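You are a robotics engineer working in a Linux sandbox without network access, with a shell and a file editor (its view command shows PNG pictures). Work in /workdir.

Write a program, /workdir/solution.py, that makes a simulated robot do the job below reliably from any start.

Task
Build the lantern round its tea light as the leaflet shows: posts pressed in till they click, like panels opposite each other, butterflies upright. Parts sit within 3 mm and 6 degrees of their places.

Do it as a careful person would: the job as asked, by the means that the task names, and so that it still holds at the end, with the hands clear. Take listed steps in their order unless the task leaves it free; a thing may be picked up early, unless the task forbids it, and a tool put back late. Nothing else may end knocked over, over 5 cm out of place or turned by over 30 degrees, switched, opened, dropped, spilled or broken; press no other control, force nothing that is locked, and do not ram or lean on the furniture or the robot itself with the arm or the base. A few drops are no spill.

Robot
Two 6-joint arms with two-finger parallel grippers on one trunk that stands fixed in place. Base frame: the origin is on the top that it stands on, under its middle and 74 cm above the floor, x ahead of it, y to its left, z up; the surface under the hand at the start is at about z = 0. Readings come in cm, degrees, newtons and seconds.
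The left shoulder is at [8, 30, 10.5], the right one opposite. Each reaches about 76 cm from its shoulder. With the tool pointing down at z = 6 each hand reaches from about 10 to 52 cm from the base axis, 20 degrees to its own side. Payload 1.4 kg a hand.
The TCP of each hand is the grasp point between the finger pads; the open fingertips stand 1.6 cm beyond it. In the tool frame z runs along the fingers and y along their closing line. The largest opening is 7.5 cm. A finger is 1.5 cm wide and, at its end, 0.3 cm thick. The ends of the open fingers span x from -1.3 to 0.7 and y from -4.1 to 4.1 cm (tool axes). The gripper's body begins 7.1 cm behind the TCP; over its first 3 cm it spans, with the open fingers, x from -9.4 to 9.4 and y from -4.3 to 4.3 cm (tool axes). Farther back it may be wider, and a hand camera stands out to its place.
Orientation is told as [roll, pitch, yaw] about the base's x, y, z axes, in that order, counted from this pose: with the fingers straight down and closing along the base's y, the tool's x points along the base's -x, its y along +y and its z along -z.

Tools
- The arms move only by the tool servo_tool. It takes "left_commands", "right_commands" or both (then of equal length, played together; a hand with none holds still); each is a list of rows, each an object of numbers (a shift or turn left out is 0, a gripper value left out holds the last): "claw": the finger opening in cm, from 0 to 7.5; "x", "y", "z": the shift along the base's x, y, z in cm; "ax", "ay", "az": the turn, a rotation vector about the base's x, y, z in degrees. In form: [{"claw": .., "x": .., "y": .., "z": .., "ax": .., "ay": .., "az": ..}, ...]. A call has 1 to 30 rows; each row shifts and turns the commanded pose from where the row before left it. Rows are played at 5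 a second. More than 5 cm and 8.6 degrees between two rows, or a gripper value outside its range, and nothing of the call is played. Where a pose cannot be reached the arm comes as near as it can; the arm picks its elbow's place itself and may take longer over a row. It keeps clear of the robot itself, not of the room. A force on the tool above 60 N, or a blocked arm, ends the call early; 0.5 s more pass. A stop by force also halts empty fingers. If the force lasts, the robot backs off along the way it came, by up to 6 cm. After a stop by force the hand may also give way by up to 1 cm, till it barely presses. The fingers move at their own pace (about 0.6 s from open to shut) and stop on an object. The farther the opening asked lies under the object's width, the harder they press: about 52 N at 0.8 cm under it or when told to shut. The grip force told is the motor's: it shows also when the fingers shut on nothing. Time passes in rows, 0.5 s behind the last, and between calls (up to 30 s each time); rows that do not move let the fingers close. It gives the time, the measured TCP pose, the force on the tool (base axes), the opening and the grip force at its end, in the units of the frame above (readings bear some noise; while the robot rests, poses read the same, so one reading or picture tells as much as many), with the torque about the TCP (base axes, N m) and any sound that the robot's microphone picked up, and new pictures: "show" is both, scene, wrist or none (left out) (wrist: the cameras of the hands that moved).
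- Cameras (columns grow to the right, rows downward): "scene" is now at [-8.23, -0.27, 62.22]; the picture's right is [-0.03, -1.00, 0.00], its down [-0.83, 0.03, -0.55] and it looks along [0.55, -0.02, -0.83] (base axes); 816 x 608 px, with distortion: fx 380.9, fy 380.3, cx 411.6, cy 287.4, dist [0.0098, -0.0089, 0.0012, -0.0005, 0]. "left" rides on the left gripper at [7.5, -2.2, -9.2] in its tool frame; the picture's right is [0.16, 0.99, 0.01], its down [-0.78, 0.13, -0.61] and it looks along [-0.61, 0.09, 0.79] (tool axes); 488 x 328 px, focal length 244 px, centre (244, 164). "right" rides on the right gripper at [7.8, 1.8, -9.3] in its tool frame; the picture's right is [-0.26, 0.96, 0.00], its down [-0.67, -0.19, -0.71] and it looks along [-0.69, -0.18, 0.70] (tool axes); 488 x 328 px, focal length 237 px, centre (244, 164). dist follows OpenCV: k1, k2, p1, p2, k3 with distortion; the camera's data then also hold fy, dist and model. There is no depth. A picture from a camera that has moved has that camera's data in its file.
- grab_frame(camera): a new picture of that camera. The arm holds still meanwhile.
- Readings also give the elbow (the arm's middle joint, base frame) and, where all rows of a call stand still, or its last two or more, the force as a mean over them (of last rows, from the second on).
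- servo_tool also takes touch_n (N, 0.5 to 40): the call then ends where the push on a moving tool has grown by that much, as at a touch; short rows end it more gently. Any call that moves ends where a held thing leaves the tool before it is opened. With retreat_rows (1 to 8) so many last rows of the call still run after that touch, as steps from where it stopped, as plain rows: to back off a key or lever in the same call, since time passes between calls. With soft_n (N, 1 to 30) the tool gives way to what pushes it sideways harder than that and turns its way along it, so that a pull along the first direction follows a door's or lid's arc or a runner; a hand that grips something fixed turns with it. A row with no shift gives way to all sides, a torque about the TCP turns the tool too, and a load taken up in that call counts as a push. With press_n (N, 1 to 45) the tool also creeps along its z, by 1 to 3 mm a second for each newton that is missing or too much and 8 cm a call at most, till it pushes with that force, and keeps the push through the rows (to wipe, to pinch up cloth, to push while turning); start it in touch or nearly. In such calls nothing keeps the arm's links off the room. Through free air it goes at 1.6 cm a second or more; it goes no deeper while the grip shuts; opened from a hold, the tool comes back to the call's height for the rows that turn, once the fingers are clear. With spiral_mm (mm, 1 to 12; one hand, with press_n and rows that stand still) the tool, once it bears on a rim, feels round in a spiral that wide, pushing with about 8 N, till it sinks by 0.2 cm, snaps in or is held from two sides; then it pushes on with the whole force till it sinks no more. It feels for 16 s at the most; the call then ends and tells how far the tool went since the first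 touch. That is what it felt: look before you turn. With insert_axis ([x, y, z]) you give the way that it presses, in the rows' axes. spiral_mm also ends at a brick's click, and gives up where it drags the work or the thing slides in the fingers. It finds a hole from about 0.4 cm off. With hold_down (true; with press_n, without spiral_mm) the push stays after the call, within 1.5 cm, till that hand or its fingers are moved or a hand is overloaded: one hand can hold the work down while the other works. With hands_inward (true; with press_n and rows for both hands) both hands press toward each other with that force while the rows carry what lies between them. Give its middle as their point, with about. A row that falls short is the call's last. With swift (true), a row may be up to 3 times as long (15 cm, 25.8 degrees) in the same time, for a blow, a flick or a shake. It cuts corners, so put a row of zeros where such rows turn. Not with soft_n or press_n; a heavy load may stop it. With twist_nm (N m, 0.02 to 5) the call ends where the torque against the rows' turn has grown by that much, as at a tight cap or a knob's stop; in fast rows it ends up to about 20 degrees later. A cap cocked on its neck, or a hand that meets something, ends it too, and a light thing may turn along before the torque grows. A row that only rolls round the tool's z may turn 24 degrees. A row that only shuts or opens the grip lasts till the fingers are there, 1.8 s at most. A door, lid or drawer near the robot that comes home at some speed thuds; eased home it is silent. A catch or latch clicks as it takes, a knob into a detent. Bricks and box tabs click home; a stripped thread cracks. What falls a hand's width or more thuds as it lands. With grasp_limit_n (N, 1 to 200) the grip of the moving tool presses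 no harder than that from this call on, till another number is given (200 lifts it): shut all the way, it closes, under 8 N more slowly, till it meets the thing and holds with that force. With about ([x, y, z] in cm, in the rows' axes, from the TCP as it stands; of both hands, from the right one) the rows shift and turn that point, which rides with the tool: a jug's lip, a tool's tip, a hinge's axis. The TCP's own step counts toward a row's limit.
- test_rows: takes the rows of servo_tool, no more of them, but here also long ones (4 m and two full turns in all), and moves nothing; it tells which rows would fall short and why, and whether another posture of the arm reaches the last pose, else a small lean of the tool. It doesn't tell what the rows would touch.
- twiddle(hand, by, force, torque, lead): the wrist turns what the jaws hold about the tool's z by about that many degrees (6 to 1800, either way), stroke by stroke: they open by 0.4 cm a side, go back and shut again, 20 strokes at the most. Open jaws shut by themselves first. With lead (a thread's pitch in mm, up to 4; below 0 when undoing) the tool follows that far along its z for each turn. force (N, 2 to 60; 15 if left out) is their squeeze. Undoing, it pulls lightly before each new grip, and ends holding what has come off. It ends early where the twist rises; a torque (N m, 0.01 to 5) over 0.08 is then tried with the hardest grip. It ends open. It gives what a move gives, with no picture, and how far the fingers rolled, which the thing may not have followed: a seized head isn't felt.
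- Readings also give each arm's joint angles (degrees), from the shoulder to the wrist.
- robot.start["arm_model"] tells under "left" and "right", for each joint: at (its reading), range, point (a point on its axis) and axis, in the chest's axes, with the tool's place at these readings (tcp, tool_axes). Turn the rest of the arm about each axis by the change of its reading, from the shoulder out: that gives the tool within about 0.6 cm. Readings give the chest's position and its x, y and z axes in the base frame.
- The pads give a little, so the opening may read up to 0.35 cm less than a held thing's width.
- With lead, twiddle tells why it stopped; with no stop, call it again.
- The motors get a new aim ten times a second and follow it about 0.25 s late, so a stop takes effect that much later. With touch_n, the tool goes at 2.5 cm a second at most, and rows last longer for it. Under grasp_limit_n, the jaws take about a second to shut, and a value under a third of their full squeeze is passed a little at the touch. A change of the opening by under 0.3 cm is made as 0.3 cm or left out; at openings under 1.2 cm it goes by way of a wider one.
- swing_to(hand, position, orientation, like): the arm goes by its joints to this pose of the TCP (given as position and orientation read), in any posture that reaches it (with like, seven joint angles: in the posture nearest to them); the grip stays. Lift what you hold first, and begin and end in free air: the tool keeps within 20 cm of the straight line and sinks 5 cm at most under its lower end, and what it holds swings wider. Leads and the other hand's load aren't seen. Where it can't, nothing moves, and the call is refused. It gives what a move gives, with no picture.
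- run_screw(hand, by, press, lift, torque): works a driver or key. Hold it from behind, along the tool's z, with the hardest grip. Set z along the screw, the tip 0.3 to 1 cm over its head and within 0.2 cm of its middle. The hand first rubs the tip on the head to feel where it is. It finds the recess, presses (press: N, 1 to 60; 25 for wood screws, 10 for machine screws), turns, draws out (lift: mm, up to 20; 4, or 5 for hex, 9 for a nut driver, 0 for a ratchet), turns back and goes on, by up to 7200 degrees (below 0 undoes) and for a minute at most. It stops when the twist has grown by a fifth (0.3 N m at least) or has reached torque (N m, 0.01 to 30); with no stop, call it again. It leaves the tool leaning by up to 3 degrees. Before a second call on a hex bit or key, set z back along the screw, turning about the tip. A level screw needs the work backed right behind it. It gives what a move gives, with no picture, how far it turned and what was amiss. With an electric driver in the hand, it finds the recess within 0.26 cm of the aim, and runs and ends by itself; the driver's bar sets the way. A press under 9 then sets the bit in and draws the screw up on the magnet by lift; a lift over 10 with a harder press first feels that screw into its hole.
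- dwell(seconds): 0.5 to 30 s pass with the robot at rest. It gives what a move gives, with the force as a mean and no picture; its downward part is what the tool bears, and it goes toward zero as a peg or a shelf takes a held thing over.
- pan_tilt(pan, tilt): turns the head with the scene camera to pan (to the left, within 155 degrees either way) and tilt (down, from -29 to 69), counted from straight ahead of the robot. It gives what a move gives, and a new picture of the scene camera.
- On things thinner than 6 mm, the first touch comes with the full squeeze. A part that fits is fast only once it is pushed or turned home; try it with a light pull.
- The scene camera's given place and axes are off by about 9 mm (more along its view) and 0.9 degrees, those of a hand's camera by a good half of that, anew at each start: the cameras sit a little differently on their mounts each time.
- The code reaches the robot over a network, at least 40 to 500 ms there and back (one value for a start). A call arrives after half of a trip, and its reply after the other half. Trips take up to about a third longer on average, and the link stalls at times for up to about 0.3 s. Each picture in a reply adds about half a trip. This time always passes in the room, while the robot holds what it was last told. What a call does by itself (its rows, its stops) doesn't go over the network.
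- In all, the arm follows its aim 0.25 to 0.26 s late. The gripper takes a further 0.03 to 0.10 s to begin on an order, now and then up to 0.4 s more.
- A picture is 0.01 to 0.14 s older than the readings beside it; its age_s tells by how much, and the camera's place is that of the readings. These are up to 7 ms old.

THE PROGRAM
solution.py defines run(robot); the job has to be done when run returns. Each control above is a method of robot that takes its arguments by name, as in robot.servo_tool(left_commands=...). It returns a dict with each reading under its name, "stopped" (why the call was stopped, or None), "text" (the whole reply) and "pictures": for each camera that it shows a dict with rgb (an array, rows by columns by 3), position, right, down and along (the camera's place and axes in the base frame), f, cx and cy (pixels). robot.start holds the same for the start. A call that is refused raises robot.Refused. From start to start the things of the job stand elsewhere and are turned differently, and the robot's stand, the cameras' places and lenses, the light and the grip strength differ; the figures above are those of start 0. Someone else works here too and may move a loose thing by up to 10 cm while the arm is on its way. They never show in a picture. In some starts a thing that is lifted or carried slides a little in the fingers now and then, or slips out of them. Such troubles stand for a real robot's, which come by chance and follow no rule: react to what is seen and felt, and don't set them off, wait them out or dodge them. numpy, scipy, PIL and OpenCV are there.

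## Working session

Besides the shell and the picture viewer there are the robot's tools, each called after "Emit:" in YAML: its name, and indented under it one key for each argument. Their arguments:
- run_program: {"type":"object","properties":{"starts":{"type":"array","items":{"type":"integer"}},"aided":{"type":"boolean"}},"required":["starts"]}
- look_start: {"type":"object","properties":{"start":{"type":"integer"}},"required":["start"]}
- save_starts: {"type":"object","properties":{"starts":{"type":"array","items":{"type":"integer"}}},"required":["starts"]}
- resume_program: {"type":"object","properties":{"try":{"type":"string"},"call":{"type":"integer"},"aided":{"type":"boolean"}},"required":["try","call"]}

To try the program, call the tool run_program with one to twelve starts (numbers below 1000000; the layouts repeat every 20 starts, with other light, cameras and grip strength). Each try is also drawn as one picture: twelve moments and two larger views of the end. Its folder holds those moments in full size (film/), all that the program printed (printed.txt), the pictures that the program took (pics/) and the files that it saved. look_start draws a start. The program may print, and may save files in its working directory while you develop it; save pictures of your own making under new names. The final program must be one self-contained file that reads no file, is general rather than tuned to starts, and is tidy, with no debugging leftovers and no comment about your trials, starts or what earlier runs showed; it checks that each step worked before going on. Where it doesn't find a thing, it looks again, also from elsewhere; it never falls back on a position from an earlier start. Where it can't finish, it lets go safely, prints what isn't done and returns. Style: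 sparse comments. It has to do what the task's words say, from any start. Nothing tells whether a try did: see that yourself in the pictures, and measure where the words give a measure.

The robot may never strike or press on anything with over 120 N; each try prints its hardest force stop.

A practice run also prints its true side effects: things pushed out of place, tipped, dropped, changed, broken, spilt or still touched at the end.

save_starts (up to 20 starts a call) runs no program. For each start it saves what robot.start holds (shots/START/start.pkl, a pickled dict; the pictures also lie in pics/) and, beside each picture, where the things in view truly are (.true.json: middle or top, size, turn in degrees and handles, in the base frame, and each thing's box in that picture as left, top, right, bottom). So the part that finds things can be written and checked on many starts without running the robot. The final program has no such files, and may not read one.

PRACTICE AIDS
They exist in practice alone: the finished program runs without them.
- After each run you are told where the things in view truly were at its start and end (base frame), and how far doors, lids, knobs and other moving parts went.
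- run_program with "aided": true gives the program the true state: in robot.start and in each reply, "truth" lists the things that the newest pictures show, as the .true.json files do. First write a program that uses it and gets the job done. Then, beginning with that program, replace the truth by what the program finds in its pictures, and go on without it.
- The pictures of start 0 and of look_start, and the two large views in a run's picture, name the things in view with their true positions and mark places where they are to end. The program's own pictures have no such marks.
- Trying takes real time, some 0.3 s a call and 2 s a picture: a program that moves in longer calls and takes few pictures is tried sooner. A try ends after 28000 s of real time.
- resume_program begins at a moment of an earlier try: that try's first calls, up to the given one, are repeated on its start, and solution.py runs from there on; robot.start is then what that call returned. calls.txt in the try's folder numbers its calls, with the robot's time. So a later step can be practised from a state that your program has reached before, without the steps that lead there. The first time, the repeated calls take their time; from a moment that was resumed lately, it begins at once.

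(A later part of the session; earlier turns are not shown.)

```bash
cd /workdir && ls && wc -l src/*.py && cat src/job.py
```

```text
a1.py
a2.py
a3.py
a4.py
a5.py
a6.py
a7.py
a8.py
build.sh
chk.py
dl.py
e1.py
e2.py
e200.py
e201.py
e202.py
e3.py
e4.py
ed.py
final_v10.py
final_v11.py
final_v12.py
final_v9.py
held.pkl
lib.py
lint.py
lying.pkl
mock.py
mont1.py
mont2.py
mont3.py
out.txt
pics
plot.py
posts.pkl
repro.py
runs
s1.py
s2.py
s3.py
seg.sh
shots
slides.pkl
solution.py
src
src_v1
src_v10
src_v11a
src_v11b
src_v12
src_v2
src_v3
src_v4
src_v5
src_v6
src_v7
src_v8
src_v9
start0
survey.py
t1.py
t10.py
t11.py
t12.py
t13.py
t14.py
t15.py
t16.py
t17.py
t18.py
t19.py
t2.py
t20.py
t21.py
t22.py
t23.py
t24.py
t25.py
t26.py
t27.py
t28.py
t29.py
t3.py
t30.py
t31.py
t32.py
t33.py
t34.py
t35.py
t36.py
t37.py
t38.py
t39.py
t4.py
t40.py
t41.py
t42.py
t43.py
t44.py
t45.py
t46.py
t47.py
t48.py
t49.py
t5.py
t50.py
t51.py
t52.py
t53.py
t54.py
t55.py
t56.py
t57.py
t58.py
t6.py
t7.py
t70.py
t71.py
t72.py
t73.pkl
t73.py
t74.py
t75.py
t76.py
t77.py
t78.py
t79.py
t8.py
t80.py
t81.py
t82.py
t83.py
t84.py
t85.py
t86.py
t87.py
t88.py
t89.py
t9.py
t90.py
t91.py
t92.py
t93.out
t93.pkl
t93.py
t94.py
t95.pkl
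t95.py
t96.py
unpick.pkl
v
v1.py
v2.py
v3.py
v4.py
   299 src/arm.py
   164 src/calib.py
    36 src/dev.py
    22 src/drop1.py
    16 src/drop2.py
    30 src/drop3.py
    49 src/ex1.py
    55 src/ex2.py
    57 src/ex3.py
    12 src/ex4.py
   125 src/exA.py
   127 src/fit.py
   834 src/job.py
   159 src/kin.py
    23 src/kin0.py
     4 src/m1.py
    63 src/m2.py
   128 src/m3.py
    26 src/off1.py
    29 src/skew1.py
    12 src/snap.py
   581 src/things.py
   201 src/view.py
  3052 total
# ---------------------------------------------------------------- knowing the bench

MIDDLE = np.array([28.0, 0, 0])
TABLE = (shift([25, 0, -5]), np.array([100, 100, 5]))
TOUCH = (1.2, 1.8, 2.3, 2.3)


def poised(grip):
    """The grip, drawn back to just above the part."""
    return shift(Z * (2.5 - grip[2, 3])) @ grip


def above(boxes, level):
    """The boxes that stand out over the table and over this level."""
    return [(T, half) for T, half in boxes if T[2, 3] + np.abs(T[2, :3]) @ half > max(level, 0.1)]


class Bench:
    """Where the things are, and the ways to look at them."""

    def __init__(self, robot):
        self.robot, self.things, self.close_ups = robot, [], []
        self.lantern, self.rack, self.tea_light, self.roof = (
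            kind(np.eye(4), 1.0) for kind in (Lantern, Rack, TeaLight, Roof))
        self.busy = self.held = None
        self.hold = np.eye(4)
        view = View(robot.grab_frame(camera="scene")["pictures"]["scene"])
        for pan, tilt in ((0, 56), (12, 62), (-12, 50), (0, 66)):
            grid = Grid(view)
            self.mat = upright([0, 0, 0], grid.heading())
            found = grid.locate(inv(self.mat) @ view.T)
            if found:
                break
            view = View(robot.pan_tilt(pan=pan, tilt=tilt)["pictures"]["scene"])
        else:
            raise Failed("the cutting mat is not to be seen")
        view.T, self.first_view = self.mat @ found[0], view
        self.arms = [Arm(robot, hand, self.mat) for hand in SIDE]

    def overview(self):
        view = View(self.robot.grab_frame(camera="scene")["pictures"]["scene"])
        view.T = self.first_view.T
        trace_view(None, view)
        return view

    def boxes(self, but=None, margin=0.0):
        things = [thing for whole in self.things if whole is not but for thing in (whole, *whole.parts)]
        return [box for thing in things if thing is not but for box in thing.boxes(margin)]

    def obstacles(self, arm, but=None, later=False):
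        """What the arm has to keep clear of, now or later, once the other one is parked."""
        other = self.other(arm)
        return [*self.boxes(but), *other.boxes(other.parked if later or other is self.busy else None), *arm.mast, TABLE]

    def standing(self, margin):
        return [box for whole in self.things for part in whole.parts for box in part.boxes(margin)]

    def forget(self, part):
        for group in (self.things, self.rack.parts, self.lantern.parts):
            if part in group:
                group.remove(part)

    @property
    def free_arms(self):
        return [self.busy] if self.held else [arm for arm in self.arms if not arm.offers]

    def other(self, arm):
        return self.arms[arm is self.arms[0]]

    def park(self, arm):
        if norm(gap(arm.parking, arm.tool)[:3]) > 3 and not arm.offers:
            arm.travel(arm.parking, self.obstacles(arm))

    def engage(self, arm):
        """Clears the other arm out of the way, and calibrates this one on first use."""
        if arm is not self.busy:
            self.park(self.other(arm))
            self.busy = arm
        for turn in (0, 55, -55, 20, -25, 40, -40, 0):
            if arm.model.ready:
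                return
            arm.travel(self.vantage(arm, apply(self.lantern.T, Z * BASE_TOP), 27, turn, 15, 5), self.obstacles(arm))
            if not arm.look(self.landmark).located:
                self.find_lantern()
        raise Failed(f"the {arm.hand} camera does not find the base")

    def landmark(self, view):
        """By how many grid cells a view has to be shifted to agree with the base's known place."""
        start = self.lantern.scan(view, 7, [0])[0][1]
        fit = self.lantern.fit([view], start)
        off = (self.lantern.T[:3, 3] - fit.T[:3, 3]) @ self.mat[:3, :3]
        trace("landmark", off, fit.share, fit.count)
        if fit.share < 0.6 or norm(wrap(off, PITCH)) > 0.4:
            return None
        self.close_ups.append(view)
        return self.mat[:3, :3] @ (off - wrap(off, PITCH))

    def vantage(self, arm, point, distance, turn=0, lean=5, room=2.5):
        """A pose from which the hand's camera looks down on the point, past what the hand holds; or None."""
        mount, boxes = arm.model.mount, self.obstacles(arm)
        rays = [mount[:3, :3] @ arm.lens.bearings([arm.lens.w * share, arm.lens.h / 3.8])
                for share in (self.held.windows if self.held else (0.5,))]
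        if not rays:
            rays, lean = [unit(apply(self.hold, self.held.cue) - mount[:3, 3])], np.degrees(np.arcsin(self.hold[2, 0]))
        ways = [(abs(a) / 25 + abs(b) / 10 + abs(c) / 3, a, b, c) for a in (0, 25, -25, 50, -50, 80, -80, 110, -110)
                for b in (0, 10, -10, 20, -20, 30, -30, -42) for c in (0, 3, -3, 7, 12)]
        best = (1.0, None)
        for (_, a, b, c), ray in product(sorted(ways), rays):
            T = tool_pose(point, arm.bearing(point) + turn + a, lean + b)
            T = T @ shift(-mount[:3, 3] - ray * (distance + c))
            q = arm.model.joints(T)
            if joint_room(q) > 3 and abs(q[0]) < 115:
                best = max(best, (arm.room(q, boxes), T), key=first)
                if best[0] > room:
                    break
        return best[1]

    def close_up(self, point, distance, turn=0, arm=None):
        favoured = arm or self.arms[int(point[1] < 0)]
        for arm in sorted(self.free_arms, key=lambda arm: arm is not favoured):
            if self.vantage(arm, point, distance, turn) is not None:
                self.engage(arm)
                arm.travel(self.vantage(arm, point, distance, turn), self.obstacles(arm))
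                return arm.look()
        raise Failed("no hand camera can get a view")

    def outlooks(self):
        """Views of the whole bench, from ever more places."""
        yield self.overview()
        for arm in self.arms:
            self.park(arm)
        yield self.overview()
        if not self.held and any(arm.model.ready for arm in self.arms):
            spots = MIDDLE + [[-8, -22, 0], [7, -24, 0], [-8, 0, 0], [10, -4, 0], [-6, 20, 0], [8, 16, 0]]
            for spot in (self.lantern.T[:3, 3], *spots):
                if self.in_sight(spot, 30):
                    yield self.close_up(spot, 30)

    def in_sight(self, point, distance, turn=0):
        return any(self.vantage(arm, point, distance, turn) is not None for arm in self.free_arms)

    def candidates(self, thing, view):
        """The likeliest places of the thing; only what was dropped may lie on or against another thing."""
        leaflets = [other for other in self.things if isinstance(other, Leaflet)]
        others, least = self.boxes(thing), thing.likely
        if isinstance(thing, Part) and thing.origin is not None:
            view.cover(self.standing(0.15) + [box for leaflet in leaflets for box in leaflet.boxes()])
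            others, least = [], 0.9 * least
        found = thing.scan(view, 38, count=12, T=upright(MIDDLE + Z * thing.level * thing.k, heading(thing.T)))
        found = [(score, T) for score, T in found if clearance(T[None, :3, 3] * [1, 1, 0.4], others)[0] > 1.5
                 and not self.lantern.mimics(thing, T)
                 and all(apply(inv(leaflet.T), T[:3, 3])[0] < 0 for leaflet in leaflets)]
        trace("candidates", thing.name, [(round(float(s), 2), *T[:2, 3].round().tolist()) for s, T in found[:4]])
        return [T for score, T in found[:4] if score > least]

    def find_lantern(self):
        for view in self.outlooks():
            for T in self.candidates(self.lantern, view):
                fit = self.lantern.fit([view], T, scaling=1e-5 if self.close_ups else 0.04)
                trace("lantern", fit.share, fit.count, fit.k)
                if fit.share > 0.72:
                    self.lantern.move(fit.T)
                    self.lantern.k = fit.k
                    return
        raise Failed("the base is not to be found")

    def find_rack(self):
        for view in self.outlooks():
            for T in self.candidates(self.rack, view):
                self.rack.move(T)
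                return view
        raise Failed("the rack is not to be found")

    def find_loose(self, *guises):
        """Finds a part that may be anywhere, makes sure of it from close by, and gives the guise that fits."""
        for view in self.outlooks():
            for part in guises:
                found = [T for T in self.candidates(part, view) if part.plausible(view, T, self.standing(0.05))]
                for part.T in found[:2]:
                    self.forget(part)
                    self.things.append(part)
                    middle = part.T[:3, 3] - Z * min(part.height / 2, 2.7)
                    for turn in (30, -30):
                        if self.in_sight(middle, 23, turn):
                            part.sighting = self.close_up(middle, 23, turn)
                            seen = part.spot(part.sighting, 3, self.standing(0.05))
                            if seen and not self.lantern.mimics(part, part.T):
                                return part
                    self.forget(part)
        if guises[0].needed > 0.7:
            guises[0].needed -= 0.08
        raise Failed(f"the {guises[0].name} is not to be found")

    def survey(self):
        leaflet = Leaflet(shift(MIDDLE + X * 17))
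        score, leaflet.T = leaflet.scan(self.overview(), 24)[0]
        if score > leaflet.likely:
            self.things.append(leaflet)
        self.find_lantern()
        self.things.append(self.lantern)
        self.resize(self.lantern.k)
        self.rack.stock(self.find_rack())
        self.things.append(self.rack)
        for self.roof.T in self.candidates(self.roof, self.overview())[:1]:
            self.things.append(self.roof)
        self.engage(self.arms[1])
        self.resize(self.lantern.fit(self.close_ups[-3:], self.lantern.T, scaling=0.02).k)

    def resize(self, k):
        trace("scale", self.lantern.k, k, [part.name for part in self.rack.parts])
        for thing in (self.lantern, self.rack, self.tea_light, self.roof, *self.rack.parts):
            thing.T[2, 3] *= k / thing.k
            thing.k = k

    def track(self, view, hiding=(), least=0.0):
        """Follows the lantern's small shifts, if over the least; tells whether the view shows it about there."""
        lantern = self.lantern
        start = upright(lantern.T[:3, 3] * [1, 1, 0], heading(lantern.T))
        spread = (0.3, 0.3, 0.002 if view.located else 0.1, 0.01, 0.01, 1.5)
        hiding = [*self.boxes(lantern, 0.1), *hiding]
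        fit = lantern.fit([view], start, hiding, spread, (5, 3, 2, 1.5, 1.5))
        if fit.share < 0.6:
            start = lantern.scan(view, 2, range(-8, 9, 2), T=start)[0][1]
            fit = best_fit([fit, lantern.fit([view], start, hiding, spread)])
        off = gap(fit.T, lantern.T)
        trace("track", view.located, fit.share, fit.count, off[[0, 1, 2, 5]])
        if fit.share < 0.5 or fit.count < 20:
            return False
        if norm(off * [1, 1, 0, 0, 0, 0.1]) >= least:
            lantern.move(fit.T)
        return True

    def in_the_way(self, tool, margin=0.15):
        return self.held.boxes(margin, tool @ self.hold) if self.held else []


# ---------------------------------------------------------------- building


class Builder(Bench):
    """Takes the parts, one by one, and builds them in.

    A grip is the tool's pose in the part's frame, and a seat the part's pose in the lantern's frame.
    The held part's pose in the tool's frame is grasp when it is taken, and hold as it was last seen.
    """

    def __init__(self, robot):
        super().__init__(robot)
        self.grasp, self.slid, self.placed = self.hold, 0.0, None

    def strain(self, arm, poses, boxes, openings):
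        """How awkward these poses are for the arm."""
        joints = [arm.model.joints(T) for T in poses]
        free = min(map(joint_room, joints))
        room = min(arm.room(q, boxes, openings, False) for q in joints) if free > 2.5 else 0
        if room < 0.15:
            return np.inf
        stretch = norm(poses[0][:2, 3] - [6, 30 * arm.side]) / 40
        refusals = sum(np.exp(-(norm(joints[0] - q) / 10) ** 2) for q in arm.refused)
        return 0.06 * max(0, 9 - free) ** 2 + 10 * max(0, 0.9 - room) ** 2 + stretch ** 2 + refusals

    def slant(self, arm, part, grip, seat):
        """By how much the part has to lean for the wrist to hold it over its seat."""
        over = shift(Z * (part.rise + 1.5)) @ self.lantern.T @ seat
        return next((a for a in part.slants if joint_room(arm.model.joints(over @ part.leaning(a) @ grip)) > 4), 0)

    def facing(self, arm, part, grip, seat):
        """The best of the seat's like turns, with its cost."""
        boxes, rise = self.obstacles(arm, part, later=True), max(2.5 - grip[2, 3], part.rise + 1.5)
        ways = []
        for side in (seat @ turn for turn in part.alike):
            T, slant = self.lantern.T @ side @ grip, self.slant(arm, part, grip, side)
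            raised = shift(Z * rise) @ self.lantern.T @ side @ part.leaning(slant) @ grip
            for early in part.glides:
                cost = self.strain(arm, [shift(Z * early) @ T, raised], boxes, (part.width, part.opening))
                if cost < np.inf and isinstance(part, Post):
                    cost += 2 * arm.hampered(T, (inv(grip) @ part.foot)[:3, 3])
< truncated lines 458-712 >
.../ 80 + (arm is not self.busy)
                ways.append((cost, arm, T))
        if not ways:
            return False
        _, arm, T = min(ways, key=first)
        self.engage(arm)
        arm.grip(0)
        arm.travel(shift(Z * 1.2) @ T, self.obstacles(arm))
        for _ in range(2):
            arm.look()
            arm.trim(T, tip, (0.05, 0.05, 0.12, 2, 2, 3))
        arm.heard = ""
        arm.nod(TOUCH)
        self.click(arm, tip, apply(arm.tool, tip)[2] - seat[2, 3])
        arm.line(shift(Z * 1.5) @ T)
        return arm.clicked

    def seated(self, arm, part, seat):
        """Measures the part against its place, from up to three sides."""
        views, needed = [], 1 + isinstance(part, TeaLight)
        model = part.held() if isinstance(part, TeaLight) else part
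        for turn in (None, 40, -40, 0):
            views.append(arm.look() if turn is None else self.close_up(part.T[:3, 3] - Z * 2, 24, turn, arm))
            self.track(views[-1])
            place = self.lantern.T @ seat
            fit = model.fit(views[-needed:], place, self.boxes(part, 0.05), part.play)
            off = gap(inv(place) @ fit.T, np.eye(4))
            off[2] = max(off[2], 0)
            trace("SEATED", part.name, turn, fit.share, fit.count, off)
            if len(views) >= needed and part.convinces(fit, views[0]) and norm(off[:3]) < 0.28 and norm(off[3:]) < 5:
                return True
        return False

    def stations(self, giver, lying, grip):
        """Poses in which the giver can hold the part out in free air, the easiest for both arms first."""
        taker, part, ways = self.other(giver), lying.part, []
        places = product((18, 26, 34), range(-20, 21, 8), (9, 13, 17))
        for (x, y, z), yaw, slope in product(places, range(0, 360, 20), (90, 70, 50)):
            T = pose(rot(Z * yaw) @ rot(-Y * slope), [x, y, z])
            free = joint_room(giver.model.joints(T @ grip))
            if free > 7:
                grips = [T @ lying.standing @ turn @ poised(pinch(-Z, 15)) for turn in part.alike]
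                free = min(free, 18, max(joint_room(taker.model.joints(G)) for G in grips))
                if free > 5:
                    ways.append((abs(y) / 8 - free - slope / 10, T))
        boxes = self.obstacles(giver, lying, later=True)
        for _, T in sorted(ways, key=first):
            if min(giver.room(giver.reach(T @ grip), boxes, [lying.opening], False),
                   clearance(apply(T, lying.outline()), boxes).min()) > 2:
                yield T

    def picks(self, lying, grips):
        """The ways (cost, arm, turn and grip) to pick up a lying part and nothing else, the easiest first."""
        ways, level = [], lying.T[2, 3] - lying.height + 0.3
        for giver in self.arms:
            boxes = above(self.obstacles(giver, lying, later=True), level)
            for turn, (effort, grip) in product(lying.alike, grips):
                poses = [lying.T @ turn @ shift(Z * z) @ grip for z in (0, lying.lift)]
                if clearance(apply(poses[0], hand_points(0)), self.standing(0)).min() > 0:
                    ways.append((effort + self.strain(giver, poses, boxes, [lying.opening]), giver, turn, grip))
        return sorted((way for way in ways if way[0] < np.inf), key=first)

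    def plan_offer(self, lying, seat):
        """The arm, turn and grip that pick a lying part up, and its pose for the hand-over, if there is one."""
        part, picks = lying.part, self.picks(lying, lying.grips())
        resorts = picks or self.picks(lying, lying.odd_grips(self.boxes(lying)))
        if not resorts:
            raise Failed(f"the {lying.name} lies where it cannot be picked up")
        tried, best = [], (np.inf, *resorts[0][1:], None)
        for cost, giver, turn, grip in picks:
            tried.append((giver, grip[1, 1] > 0))
            if tried.count(tried[-1]) in (1, 3, 6) and cost + 4 < best[0]:
                for station in islice(self.stations(giver, lying, grip), 0, 18, 3):
                    part.T = station @ lying.standing
                    giving = giver.boxes(giver.reach(station @ grip), lying.width)
                    taking = self.plan(part, seat, [self.other(giver)], giving)[0]
                    best = min(best, (cost + taking, giver, turn, grip, station), key=first)
        return best[1:]

    def retrieve(self, part, seat):
        """Finds a part that has fallen over; unless it leans steeply, one hand holds it out for the other."""
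        lying = part.lying = part.lying or part.fallen()
        if part.origin is None:
            part.origin = part.T
        for arm in self.arms:
            if not arm.model.ready:
                self.engage(arm)
        found = self.find_loose(lying, part) if isinstance(part, Post) else self.find_loose(lying)
        for turn in (-35, 35):
            view = self.close_up(found.T[:3, 3], 23, turn)
            if found.confirm(view, self.standing(0.05)):
                found.sighting = view
        if found is part:
            return
        part.T, part.spread, part.sighting = lying.T @ lying.standing, part.ASKEW, None
        self.forget(lying)
        if self.plan(part, seat)[0] < np.inf:
            self.things.append(part)
            return
        self.things.append(lying)
        giver, turn, grip, station = self.plan_offer(lying, seat)
        lying.T = lying.T @ turn
        self.engage(giver)
        self.take(giver, lying, grip)
        if station is None:
            self.set_down(giver, lying)
            raise Failed(f"the {lying.name} could not be handed over as it lay")
        trace("OFFER", giver.hand, round(grip[1, 1]), round(np.degrees(np.arcsin(grip[0, 2]))), station[:3, 3], round(np.degrees(np.arcsin(station[2, 0]))))
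        giver.travel(station @ inv(self.hold), self.obstacles(giver))
        part.T = giver.tool @ self.hold @ lying.standing
        self.things.append(part)
        self.held, giver.offers = None, lying
        for turn in (0, 40, -40):
            view = self.close_up(part.T[:3, 3], 18, turn)
            if part.spot(view, 2, self.standing(0.05)):
                part.sighting = view
                return
        raise Failed(f"the {part.name} is not to be seen in the other hand")

    def release(self, giver):
        giver.grip(giver.offers.opening)
        giver.offers, giver.load = None, np.zeros((0, 3))
        if joint_room(giver.model.joints(giver.tool @ shift(-Z * 3))) > 1:
            giver.line(giver.tool @ shift(-Z * 3))
        giver.travel(giver.parking, self.obstacles(giver) + self.busy.boxes())

    def source(self, parts):
        """Those of the parts that a close look finds in the rack or the lantern, as they stand now."""
        parts = [part for part in parts if part in self.rack.parts + self.lantern.parts]
        for turn in (0, 0, 40, -40) * bool(parts):
            middle = np.mean([part.T[:3, 3] for part in parts], 0)
            view = self.close_up(middle, 21, turn, None if turn else self.busy)
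            found = [part for part in parts if part.spot(view, part.span, self.boxes(part, 0.05))]
            if found:
                return found
            if parts[0].origin is None:
                self.find_rack()
        return []

    def fetch(self, parts, seat):
        found = self.source(parts)
        if not found:
            self.forget(parts[0])
            if isinstance(parts[0], (Post, Panel)):
                self.retrieve(parts[0], seat)
            else:
                self.find_loose(parts[0])
        self.take(*self.choose(found or parts[:1], seat))

    def put(self, arm, part, seat):
        """Brings the held part home and lets go; gives the seat, turned as the part is."""
        self.inspect(arm, part)
        seat = self.facing(arm, part, inv(self.hold), seat)[1]
        self.enter(arm, part, seat)
        self.placed, part.T = part, self.lantern.T @ seat
        self.lantern.parts.append(part)
        self.let_go(arm, part)
        return seat

    def finish(self, arm, part, seat):
        """Makes sure that the part is home; one that lies amiss is left to be taken again."""
        seated = self.seated(arm, part, seat)
        if isinstance(part, Post):
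            if seated and not part.clicked:
                part.clicked = self.push_down(part, seat)
                if not part.clicked:
                    raise Failed("the post did not click")
            seated = part.clicked
        if not seated:
            self.placed = None
            raise Failed(f"the {part.name} is not in its place")

    def back_off(self, seat=None):
        """Notes where a part that has slipped out is likeliest to be, and brings the hands back to a plain state."""
        arm, part = self.busy, self.held
        arm.relax()
        if part and arm.opening < 0.3 * part.width:
            self.held, arm.load = None, np.zeros((0, 3))
            if isinstance(part, Lying):
                self.things.append(part)
            elif seat is not None and norm((arm.tool @ self.hold - self.lantern.T @ seat)[:2, 3]) < 4:
                self.placed, part.T = part, self.lantern.T @ seat
                self.lantern.parts.append(part)
            elif isinstance(part, (Post, Panel)):
                part.T = part.origin
                self.rack.parts.append(part)
        for _ in range(6):
            if arm.room(arm.q, [*self.boxes(), TABLE]) > 1.2 or not arm.rise(2):
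                break
        for giver in self.arms:
            if giver.offers:
                self.engage(giver)
                self.forget(giver.offers.part)
                self.held, giver.offers = giver.offers, None
                return self.back_off()
        if isinstance(self.held, Lying):
            self.set_down(arm, self.held)

    def build_in(self, parts, seat):
        """Builds one of the parts in, and takes the work up again where something goes wrong."""
        self.placed = None
        for attempt in range(13):
            try:
                if attempt:
                    self.back_off(seat)
                if self.held and attempt % 4 == 3:
                    self.set_down(self.busy, self.held)
                if not self.held and not self.placed:
                    fresh = [part for part in parts if part.origin is None]
                    stray = [part for part in parts if part.origin is not None]
                    self.fetch(fresh or stray if attempt % 3 == 2 else stray[-1:] or fresh, seat)
                if self.held:
                    seat = self.put(self.busy, self.held, seat)
                return self.finish(self.busy, self.placed, seat)
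            except Exception as trouble:
                trace("TROUBLE", trouble, "" if isinstance(trouble, Failed) else __import__("traceback").format_exc())
                reason = str(trouble)
        raise Failed(reason)

    def panel_steps(self):
        """Gives each panel its side, like ones opposite, as suits the arms best."""
        panels = sorted(self.rack.parts, key=lambda part: part.colour != "teal")
        sides = [upright([0, 0, 0], yaw) @ shift(np.array([0, SOCKET, BASE_TOP + Panel.height]) * self.lantern.k)
                 for yaw in (0, 90, 180, 270)]
        costs = np.array([[min(99, self.plan(panel, side)[0]) for side in sides] for panel in panels])
        orders = [np.array([a, a + 2, a + b, a + b + 2]) % 4 for a in range(4) for b in (1, 3)]
        order = min(orders, key=lambda order: np.sum(costs[range(4), order] ** 2))
        return [([panel], sides[k]) for panel, k in zip(panels, order)]

    def steps(self):
        k = self.lantern.k
        yield [self.tea_light], shift(Z * (BASE_TOP + TeaLight.height) * k)
        sockets = [shift((corner * SOCKET + Z * POST_TOP) * k) for corner in CORNERS]
        posts = [part for part in self.rack.parts if isinstance(part, Post)]
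        for socket in sorted(sockets, key=lambda T: -norm((self.lantern.T @ T)[:2, 3] - [0, 20])):
            yield [post for post in posts if post not in self.lantern.parts], socket
        yield from self.panel_steps()
        yield [self.roof], shift(Z * (POST_TOP - Roof.rise + Roof.height) * k)

    def build(self, to_do):
        self.survey()
        for parts, seat in self.steps():
            self.build_in(parts, seat)
            to_do.remove(parts[0].name)
            trace("DONE", parts[0].name, self.busy.reply["t"])

    def free_places(self, arm, part, boxes):
        """Poses of the part on the bare mat, each after how cramped it is; the most open first."""
        bare, places = np.float32(grow(grow(mat_mask(self.first_view), 2), -8)), []
        for x, y, turn in product(range(-12, 13, 4), range(-12, 25, 6), range(-160, 161, 40)):
            spot = MIDDLE + [x, y * arm.side, part.height + 0.1]
            T = upright(spot, arm.bearing(spot) + turn)
            footprint = apply(T, part.outline()) * [1, 1, 0]
            room = clearance(footprint, boxes).min()
            if room > 1.5:
                covered = 1 - sample(bare, self.first_view.project(footprint)).mean()
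                places.append((30 * covered + abs(turn) / 30 + max(0, 6 - room), T))
        return sorted(places, key=first)

    def set_down(self, arm, part):
        """Sets the held part down where it came from; a fallen one, rather where there is more room."""
        def cost(place):
            poses = [shift(Z * z) @ place[1] @ grip for z in (0, part.lift)]
            return place[0] + self.strain(arm, poses, boxes, [part.opening])

        grip, boxes = inv(self.hold), above(self.obstacles(arm), 0)
        back = (99 if isinstance(part, Lying) else -9, part.origin)
        part.T = min([back, *self.free_places(arm, part, boxes)[:80]], key=cost)[1]
        arm.travel(shift(Z * part.lift) @ part.T @ grip, self.obstacles(arm))
        for height in (1.9, 1.3):
            arm.look()
            arm.trim(shift(Z * height) @ part.T @ grip, (self.hold @ part.foot)[:3, 3], part.leeway)
        arm.line(part.T @ grip, 0.3)
        if isinstance(part, Panel):
            part.spread = part.ASKEW
        (self.rack.parts if isinstance(part, (Post, Panel)) else self.things).append(part)
        self.let_go(arm, part)

    def leave(self):
        if self.busy:
            self.back_off()
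            if self.held:
                self.set_down(self.busy, self.held)
            self.park(self.busy)


def run(robot):
    to_do = ["tea light"] + ["post"] * 4 + ["teal panel"] * 2 + ["purple panel"] * 2 + ["roof"]
    builder = None
    try:
        builder = Builder(robot)
        builder.build(to_do)
    except Exception as trouble:
        trace(__import__("traceback").format_exc())
        print(f"Stopped: {trouble}. Not built in: {', '.join(to_do)}.")
    try:
        if builder:
            builder.leave()
    except Exception as trouble:
        trace(__import__("traceback").format_exc())
        print(f"The hands are not cleared away: {trouble}.")
    if not to_do:
        print("The lantern is built.")
```

```bash
cd /workdir && ls runs/046_start181 && ls runs/046_start181/pics | grep png | tail -40 && cat runs/046_start181/printed.txt && sed -n 325,365p runs/046_start181/calls.txt | cut -c1-260; cat mont1.py
```

```text
calls.txt
film
film.png
pics
printed.txt
solution.py
384_left.png
390_left.png
393_left.png
398_left.png
401_left.png
417_left.png
419_left.png
435_left.png
441_left.png
445_left.png
447_left.png
458_left.png
461_left.png
462_scene.png
464_left.png
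466_left.png
469_left.png
471_left.png
474_left.png
476_left.png
479_left.png
482_left.png
486_left.png
488_left.png
491_left.png
493_left.png
496_left.png
498_left.png
502_left.png
505_left.png
509_left.png
511_left.png
514_left.png
516_left.png
519_left.png
521_left.png
524_left.png
526_left.png
530_left.png
533_left.png
Stopped: the purple panel is no longer where it was. Not built in: purple panel, roof.
325 625.9 s servo_tool
326 627.3 s servo_tool
327 628.1 s servo_tool
328 630.4 s servo_tool
329 631.8 s servo_tool
330 633.2 s servo_tool
331 634.6 s servo_tool
332 636.1 s servo_tool
333 636.9 s servo_tool
334 639.3 s servo_tool
335 640.7 s servo_tool
336 642.1 s servo_tool
337 643.5 s servo_tool
338 644.3 s servo_tool
339 646.6 s servo_tool
340 648.0 s servo_tool
341 649.5 s servo_tool
342 650.9 s servo_tool
343 652.3 s servo_tool
344 653.1 s servo_tool
345 655.4 s servo_tool
346 656.8 s servo_tool
347 657.6 s servo_tool
348 659.7 s servo_tool
349 660.9 s servo_tool
350 661.7 s swing_to
351 664.3 s servo_tool
352 665.2 s servo_tool
353 669.7 s servo_tool
354 670.5 s servo_tool
355 672.9 s servo_tool
356 674.3 s servo_tool
357 675.7 s servo_tool
358 677.1 s servo_tool
359 678.5 s servo_tool
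360 679.9 s servo_tool
361 681.3 s servo_tool
362 682.7 s servo_tool
363 684.1 s servo_tool
364 685.6 s servo_tool
365 687.0 s servo_tool
import sys,glob,cv2,numpy as np
out,run=sys.argv[1:3];ims=[]
for n in sys.argv[3:]:
    f=sorted(glob.glob(f'runs/{run}/pics/{n}_*.png'))[0]
    im=cv2.resize(cv2.imread(f),(640,430));cv2.putText(im,n,(5,25),0,0.9,(0,255,255),2);ims.append(im)
while len(ims)%2: ims.append(ims[0]*0)
cv2.imwrite(f'v/{out}.png',np.vstack([np.hstack(ims[i:i+2]) for i in range(0,len(ims),2)]))
```

```bash
cd /workdir && sed -n 272,540p src/job.py
```

```text
            T, slant = self.lantern.T @ side @ grip, self.slant(arm, part, grip, side)
            raised = shift(Z * rise) @ self.lantern.T @ side @ part.leaning(slant) @ grip
            for early in part.glides:
                cost = self.strain(arm, [shift(Z * early) @ T, raised], boxes, (part.width, part.opening))
                if cost < np.inf and isinstance(part, Post):
                    cost += 2 * arm.hampered(T, (inv(grip) @ part.foot)[:3, 3])
                ways.append((cost + early + (early > 0) + abs(slant) / 2, side, joint_room(arm.model.joints(T))))
        return min(ways, key=lambda way: (way[0], -way[2]))[:2]

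    def taking(self, arm, part, grip, boxes):
        """The best of the part's like turns to take it by, with its cost."""
        ways = [(self.strain(arm, [part.T @ turn @ G for G in (grip, poised(grip))], boxes, [part.opening]), turn)
                for turn in part.alike]
        return min(ways, key=first)

    def plan(self, part, seat, arms=None, extra=()):
        """The cost, arm, turn of the part's frame and grip that leave the most room."""
        best = (np.inf,)
        for arm in arms or self.free_arms:
            boxes = [*self.obstacles(arm, part), *extra]
            for effort, grip in sorted(part.grips(), key=first):
                effort += 0.7 * (arm is not self.busy)
                corners = apply(inv(grip), part.outline())
                if effort > best[0] or corners[:, 2].min() < -6.2 or not arm.frames(apply(inv(grip), part.cue), 22):
                    continue
                cost, turn = self.taking(arm, part, grip, boxes)
                if effort + cost < best[0]:
                    cost += effort + self.facing(arm, part, grip, seat)[0]
                    best = min(best, (cost, arm, turn, grip), key=first)
        return best

    def choose(self, parts, seat):
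        """The arm, part and grip for the seat; planned anew if that arm has yet to be calibrated."""
        for _ in range(2):
            plan, part = min(((self.plan(part, seat), part) for part in parts), key=lambda p: p[0][0])
            if len(plan) == 1:
                raise Failed(f"no arm can bring the {part.name} to its place")
            _, arm, turn, grip = plan
            ready = arm.model.ready
            self.engage(arm)
            if ready:
                break
        trace("PLAN", part.name, plan[0], arm.hand, grip[:3, 3], np.degrees(np.arcsin(grip[0, 2])))
        part.T = part.T @ turn
        return arm, part, grip

    def approach(self, arm, part, grip):
        """Sets the open fingers round the part, once the camera has seen it there; tells whether they got there."""
        arm.claw = part.opening
        for _ in range(3):
            arm.travel(part.T @ poised(grip), self.obstacles(arm))
            if not part.confirm(arm.look(), self.boxes(part, 0.05)) and not isinstance(part, LyingPost):
                if isinstance(part, TeaLight):
                    self.forget(part)
                raise Failed(f"the {part.name} is no longer where it was")
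            miss = gap(part.T @ poised(grip), arm.tool)
            if norm(miss[:2]) < 0.8 and norm(miss[3:]) < 5:
                break
        arm.trim(part.T @ poised(grip), Z, (0.12, 0.12, 0.3, 1, 1, 1))
        arm.line(part.T @ grip, 0.3)
        arm.look()
        arm.trim(part.T @ grip, Z, (0.06, 0.06, 0.12, 0.6, 0.6, 0.8))
        trace("at", gap(part.T @ grip, arm.tool))
        if norm(gap(part.T @ grip, arm.tool)[:3]) > 0.5:
            return False
        if isinstance(part, Lying):
            arm.nod(TOUCH)
        return True

    def take(self, arm, part, grip):
        if self.approach(arm, part, grip):
            arm.grip(0, part.squeeze)
        if abs(arm.opening - part.width * part.k) > 0.4:
            self.let_go(arm, part)
            raise Failed(f"the fingers did not close on the {part.name}")
        hold = inv(arm.tool) @ part.T
        across, upward = Y * np.sign(hold[1, 1]), unit(hold[:3, 2] * [1, 0, 1])
        self.hold = self.grasp = pose(np.array([np.cross(across, upward), across, upward]).T, hold[:3, 3] * [1, 0, 1])
        self.held, self.slid, arm.heard, arm.load = part, 0.0, "", apply(self.hold, part.outline())
        if self.other(arm).offers:
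            self.release(self.other(arm))
        else:
            part.origin = part.T
        self.forget(part)
        if part.origin is part.T and not arm.line(shift(Z * part.lift) @ arm.tool):
            raise Failed(f"the {part.name} did not come up")

    def let_go(self, arm, part):
        arm.relax()
        arm.grip(part.opening)
        self.held, arm.load = None, np.zeros((0, 3))
        arm.line(shift(part.T[:3, 2] * max(1.5, 2.5 - (inv(part.T) @ arm.tool)[2, 3])) @ arm.tool)

    def hang(self, arm, T):
        self.held.T, self.hold = T, inv(arm.tool) @ T
        arm.load = apply(self.hold, self.held.outline())
        slid, swing = gap(inv(self.grasp) @ self.hold, np.eye(4))[[2, 4]]
        if isinstance(self.held, Panel) and abs(swing) > 1.6:
            self.grasp, self.slid = self.hold, 0.0
        elif abs(slid - self.slid) > 0.2:
            self.slid = slid

    def gauge(self, arm, part, view, afar=False):
        """Measures how the part sits between the fingers; tells whether that is known now."""
        part.T = view.tool @ self.grasp @ shift(Z * self.slid)
        if isinstance(part, Post):
            slide = min(part.held().slide(view), max(-self.slid, 0))
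            trace("slide", slide)
            if abs(slide) > (0.15 if afar else 0.27):
                self.hang(arm, part.T @ shift(Z * slide))
            # Near the base the post mirrors it, and its tip does not stand out.
            if not afar:
                return abs(slide) <= 0.27
        fit = part.held().in_hand(view, self.boxes(margin=0.05))
        trace("gauge", fit.share, fit.count, gap(inv(view.tool @ self.hold) @ fit.T, np.eye(4)))
        if fit.share < 0.55 or fit.count < 10:
            return False
        self.hang(arm, fit.T)
        return True

    def inspect(self, arm, part):
        """Looks from well above at the lantern, and at the held part against it."""
        for turn in (0, 0, 30, -30):
            view = self.close_up(apply(self.lantern.T, Z * 2.9), part.afar, turn, arm)
            if not self.track(view, self.in_the_way(view.tool)):
                self.find_lantern()
            elif self.gauge(arm, part, view, afar=True):
                return
        raise Failed(f"the {part.name} is not to be seen in the fingers")

    def watch(self, arm, part):
        """Looks where the lantern is; tells whether it is known how the part sits in the fingers."""
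        view = arm.look()
        if arm.opening < 0.3 * part.width:
            raise Failed(f"the {part.name} has slipped out")
        if not (self.track(view, self.in_the_way(view.tool))
                or self.track(self.overview(), self.in_the_way(view.tool, 0.3) + arm.boxes(), 0.17)):
            raise Failed("the lantern is no longer where it was")
        return self.gauge(arm, part, view)

    def hover(self, arm, part, target):
        """Brings the part's foot to the target, given in the lantern's frame; false if the part's hold is in doubt."""
        def goal(height=0.0):
            return shift(Z * height) @ self.lantern.T @ target @ inv(self.hold @ part.foot)

        if norm(gap(goal(0.5), arm.tool)[:3]) > 1.5:
            height = next((z for z in (1.5, 1.0) if joint_room(arm.model.joints(goal(z))) > 1), 0.5)
            arm.travel(goal(height), self.obstacles(arm))
            if not self.watch(arm, part):
                return False
        for _ in range(5):
            foot = self.hold @ part.foot
            miss = gap(goal() @ foot, arm.tool @ foot)
            if (np.abs(miss) < 1.5 * np.array(part.leeway)).all():
                break
            if norm(miss[:3]) > 0.5 or norm(miss[3:]) > 2 or miss[2] > 0.2:
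                arm.line(goal(0.25))
            arm.trim(goal(), foot[:3, 3], part.leeway)
            if not self.watch(arm, part):
                return False
        return norm(gap(goal() @ foot, arm.tool @ foot)[:2]) < 0.2

    def dip(self, arm, part, depth, enough):
        """Nods the part down till its depth is enough or it bears on something."""
        rate = -arm.rates((self.hold @ part.foot)[:3, 3])[2, 1]
        for extra in (1.3, 1.8, 1.8, 1.8, 1.8):
            before = depth()
            angle = max(part.dip - before, 0.1) / rate + extra
            arm.nod([*np.linspace(1.2, angle, 4), angle, angle])
            if depth() > enough or (extra > 1.3 and depth() < before + 0.15):
                return

    def enter(self, arm, part, seat):
        """Brings the part through the mouth of its seat, feeling round where it does not go in at once.

        Touch tells what the picture cannot: how far along the line of sight a post's peg is.
        So a post that has moved in the fingers first sounds the base beside its socket.
        """
        leaning, post = part.leaning(self.slant(arm, part, inv(self.hold), seat)), isinstance(part, Post)
        mouth = shift(Z * part.rise * part.k) @ seat @ leaning @ part.foot
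        beside = mouth @ shift(-0.7 * Y * np.sign(mouth[:3, 1] @ mouth[:3, 3]))
        felt = np.eye(4) if part.lying else self.grasp
        bias, floor, misses, sure = np.zeros(3), 0.0, 0, True

        def depth():
            return (self.lantern.T @ mouth - arm.tool @ self.hold @ part.foot)[2, 3] - floor

        for _ in range(14):
            if not sure:
                self.inspect(arm, part)
            sounding = post and norm(((self.hold - felt) @ part.foot)[:3, 3]) > 0.2
            rate = arm.rates((self.hold @ part.foot)[:3, 3])[:3, 1]
            feel = rot(Z * 137.5 * misses)[0] * 0.05 * np.sqrt(max(0, misses - 1))
            off = 0.6 * rate / rate[2] if sounding else 0.25 * rate / rate[2] + bias + feel
            sure = self.hover(arm, part, shift(off @ self.lantern.T[:3, :3]) @ (beside if sounding else mouth))
            trace("HOVER", sure, sounding, 10 * gap(inv(self.lantern.T @ mouth) @ arm.tool @ self.hold @ part.foot, np.eye(4)))
            if sure:
                self.dip(arm, part, depth, 1.5 if sounding else part.bite + 0.05)
                sure = self.watch(arm, part)
                trace("SOUND" if sounding else "DIP", part.name, misses, 10 * gap(inv(self.lantern.T @ mouth) @ arm.tool @ self.hold @ part.foot, np.eye(4)), arm.force)
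                if sounding and sure:
                    floor, felt, misses = floor + depth() - 0.05, self.hold, 0
                elif not sounding and depth() > part.bite:
                    if self.press(arm, part, shift(-Z * floor) @ seat) if post else self.lower(arm, part, seat):
                        return
                    felt, sure = np.eye(4), sure and not post
                if post and abs(depth()) < 0.4:
                    ray = (arm.tool @ (self.hold @ part.foot - arm.model.mount))[:3, 3]
                    bias = -(floor + depth()) * ray / ray[2]
                misses += 1
                sure = sure and misses % 3 > 0
            arm.relax()
            arm.rise(max(0.3, depth() + 0.6))
        raise Failed(f"the {part.name} does not go in")

    def press(self, arm, part, seat):
        """Presses a post in; tells whether it clicked, or else is seen to be so deep that it stands by itself."""
        part.clicked = self.click(arm, (self.hold @ part.foot)[:3, 3], (arm.tool @ self.hold - seat)[2, 3])
        if not part.clicked:
            view = arm.look()
            part.T = view.tool @ self.hold
            self.hang(arm, part.T @ shift(Z * part.held().slide(view)))
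            trace("UNCLICKED", self.slid, (part.T - seat)[2, 3])
        return part.clicked or (part.T - seat)[2, 3] < 0.35

    def lower(self, arm, part, seat):
        """Slides the part down in stages, as far as the hand has room; if it jams, draws it back and gives false."""
        def left():
            return (arm.tool @ self.hold - self.lantern.T @ seat)[2, 3]

        T, boxes, openings = self.lantern.T @ seat @ inv(self.hold), self.obstacles(arm), (part.width, part.opening)
        early = next((z for z in part.glides if arm.room(arm.reach(shift(Z * z) @ T), boxes, openings, False) > 0.2),
                     part.glides[-1])
        start = arm.tool
        for height in np.linspace(left(), early or -0.35, int(abs(left() - early) / 1.6) + 2)[1:]:
            arm.line(shift(Z * height) @ T)
            trace("lower", height, left(), arm.force)
            if left() > max(height, -0.2) + 0.6:
                if left() < 0.6 * part.glides[-1]:
                    return True
                arm.line(start)
                return False
        return True

    def click(self, arm, point, travel):
        """Pushes ever harder till the fingers slip or the part is heard to snap in; tells whether it was."""
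        q, level = arm.reach(shift(-Z * travel) @ arm.tool), apply(arm.tool, point)[2] - travel
        for force in range(6, 55, 6):
            if arm.clicked or apply(arm.tool, point)[2] < level - 0.4 - 0.02 * force or not arm.bear(q, point, force):
                break
        arm.relax()
        return arm.clicked

    def push_down(self, part, seat):
        """Presses a standing part home with the shut fingertips; tells whether it clicked."""
        top, tip, ways = part.T[:3, 3], np.array([0.45, 0, 1.6]), []
        for arm, turn, lean in product(self.arms, (0, 40, -40), (4, 10, 18, 26, 34)):
            T = upright(top + Z * 0.3, arm.bearing(top) + turn) @ pinch([0, 0, 0], lean, tip)
            cost = self.strain(arm, [T, shift(Z * 1.5) @ T], self.obstacles(arm, part), [0])
            if cost < np.inf:
                cost += 3 * arm.hampered(T, tip) + lean / 15 + abs(turn) / 80 + (arm is not self.busy)
                ways.append((cost, arm, T))
        if not ways:
            return False
        _, arm, T = min(ways, key=first)
        self.engage(arm)
        arm.grip(0)
        arm.travel(shift(Z * 1.2) @ T, self.obstacles(arm))
        for _ in range(2):
```

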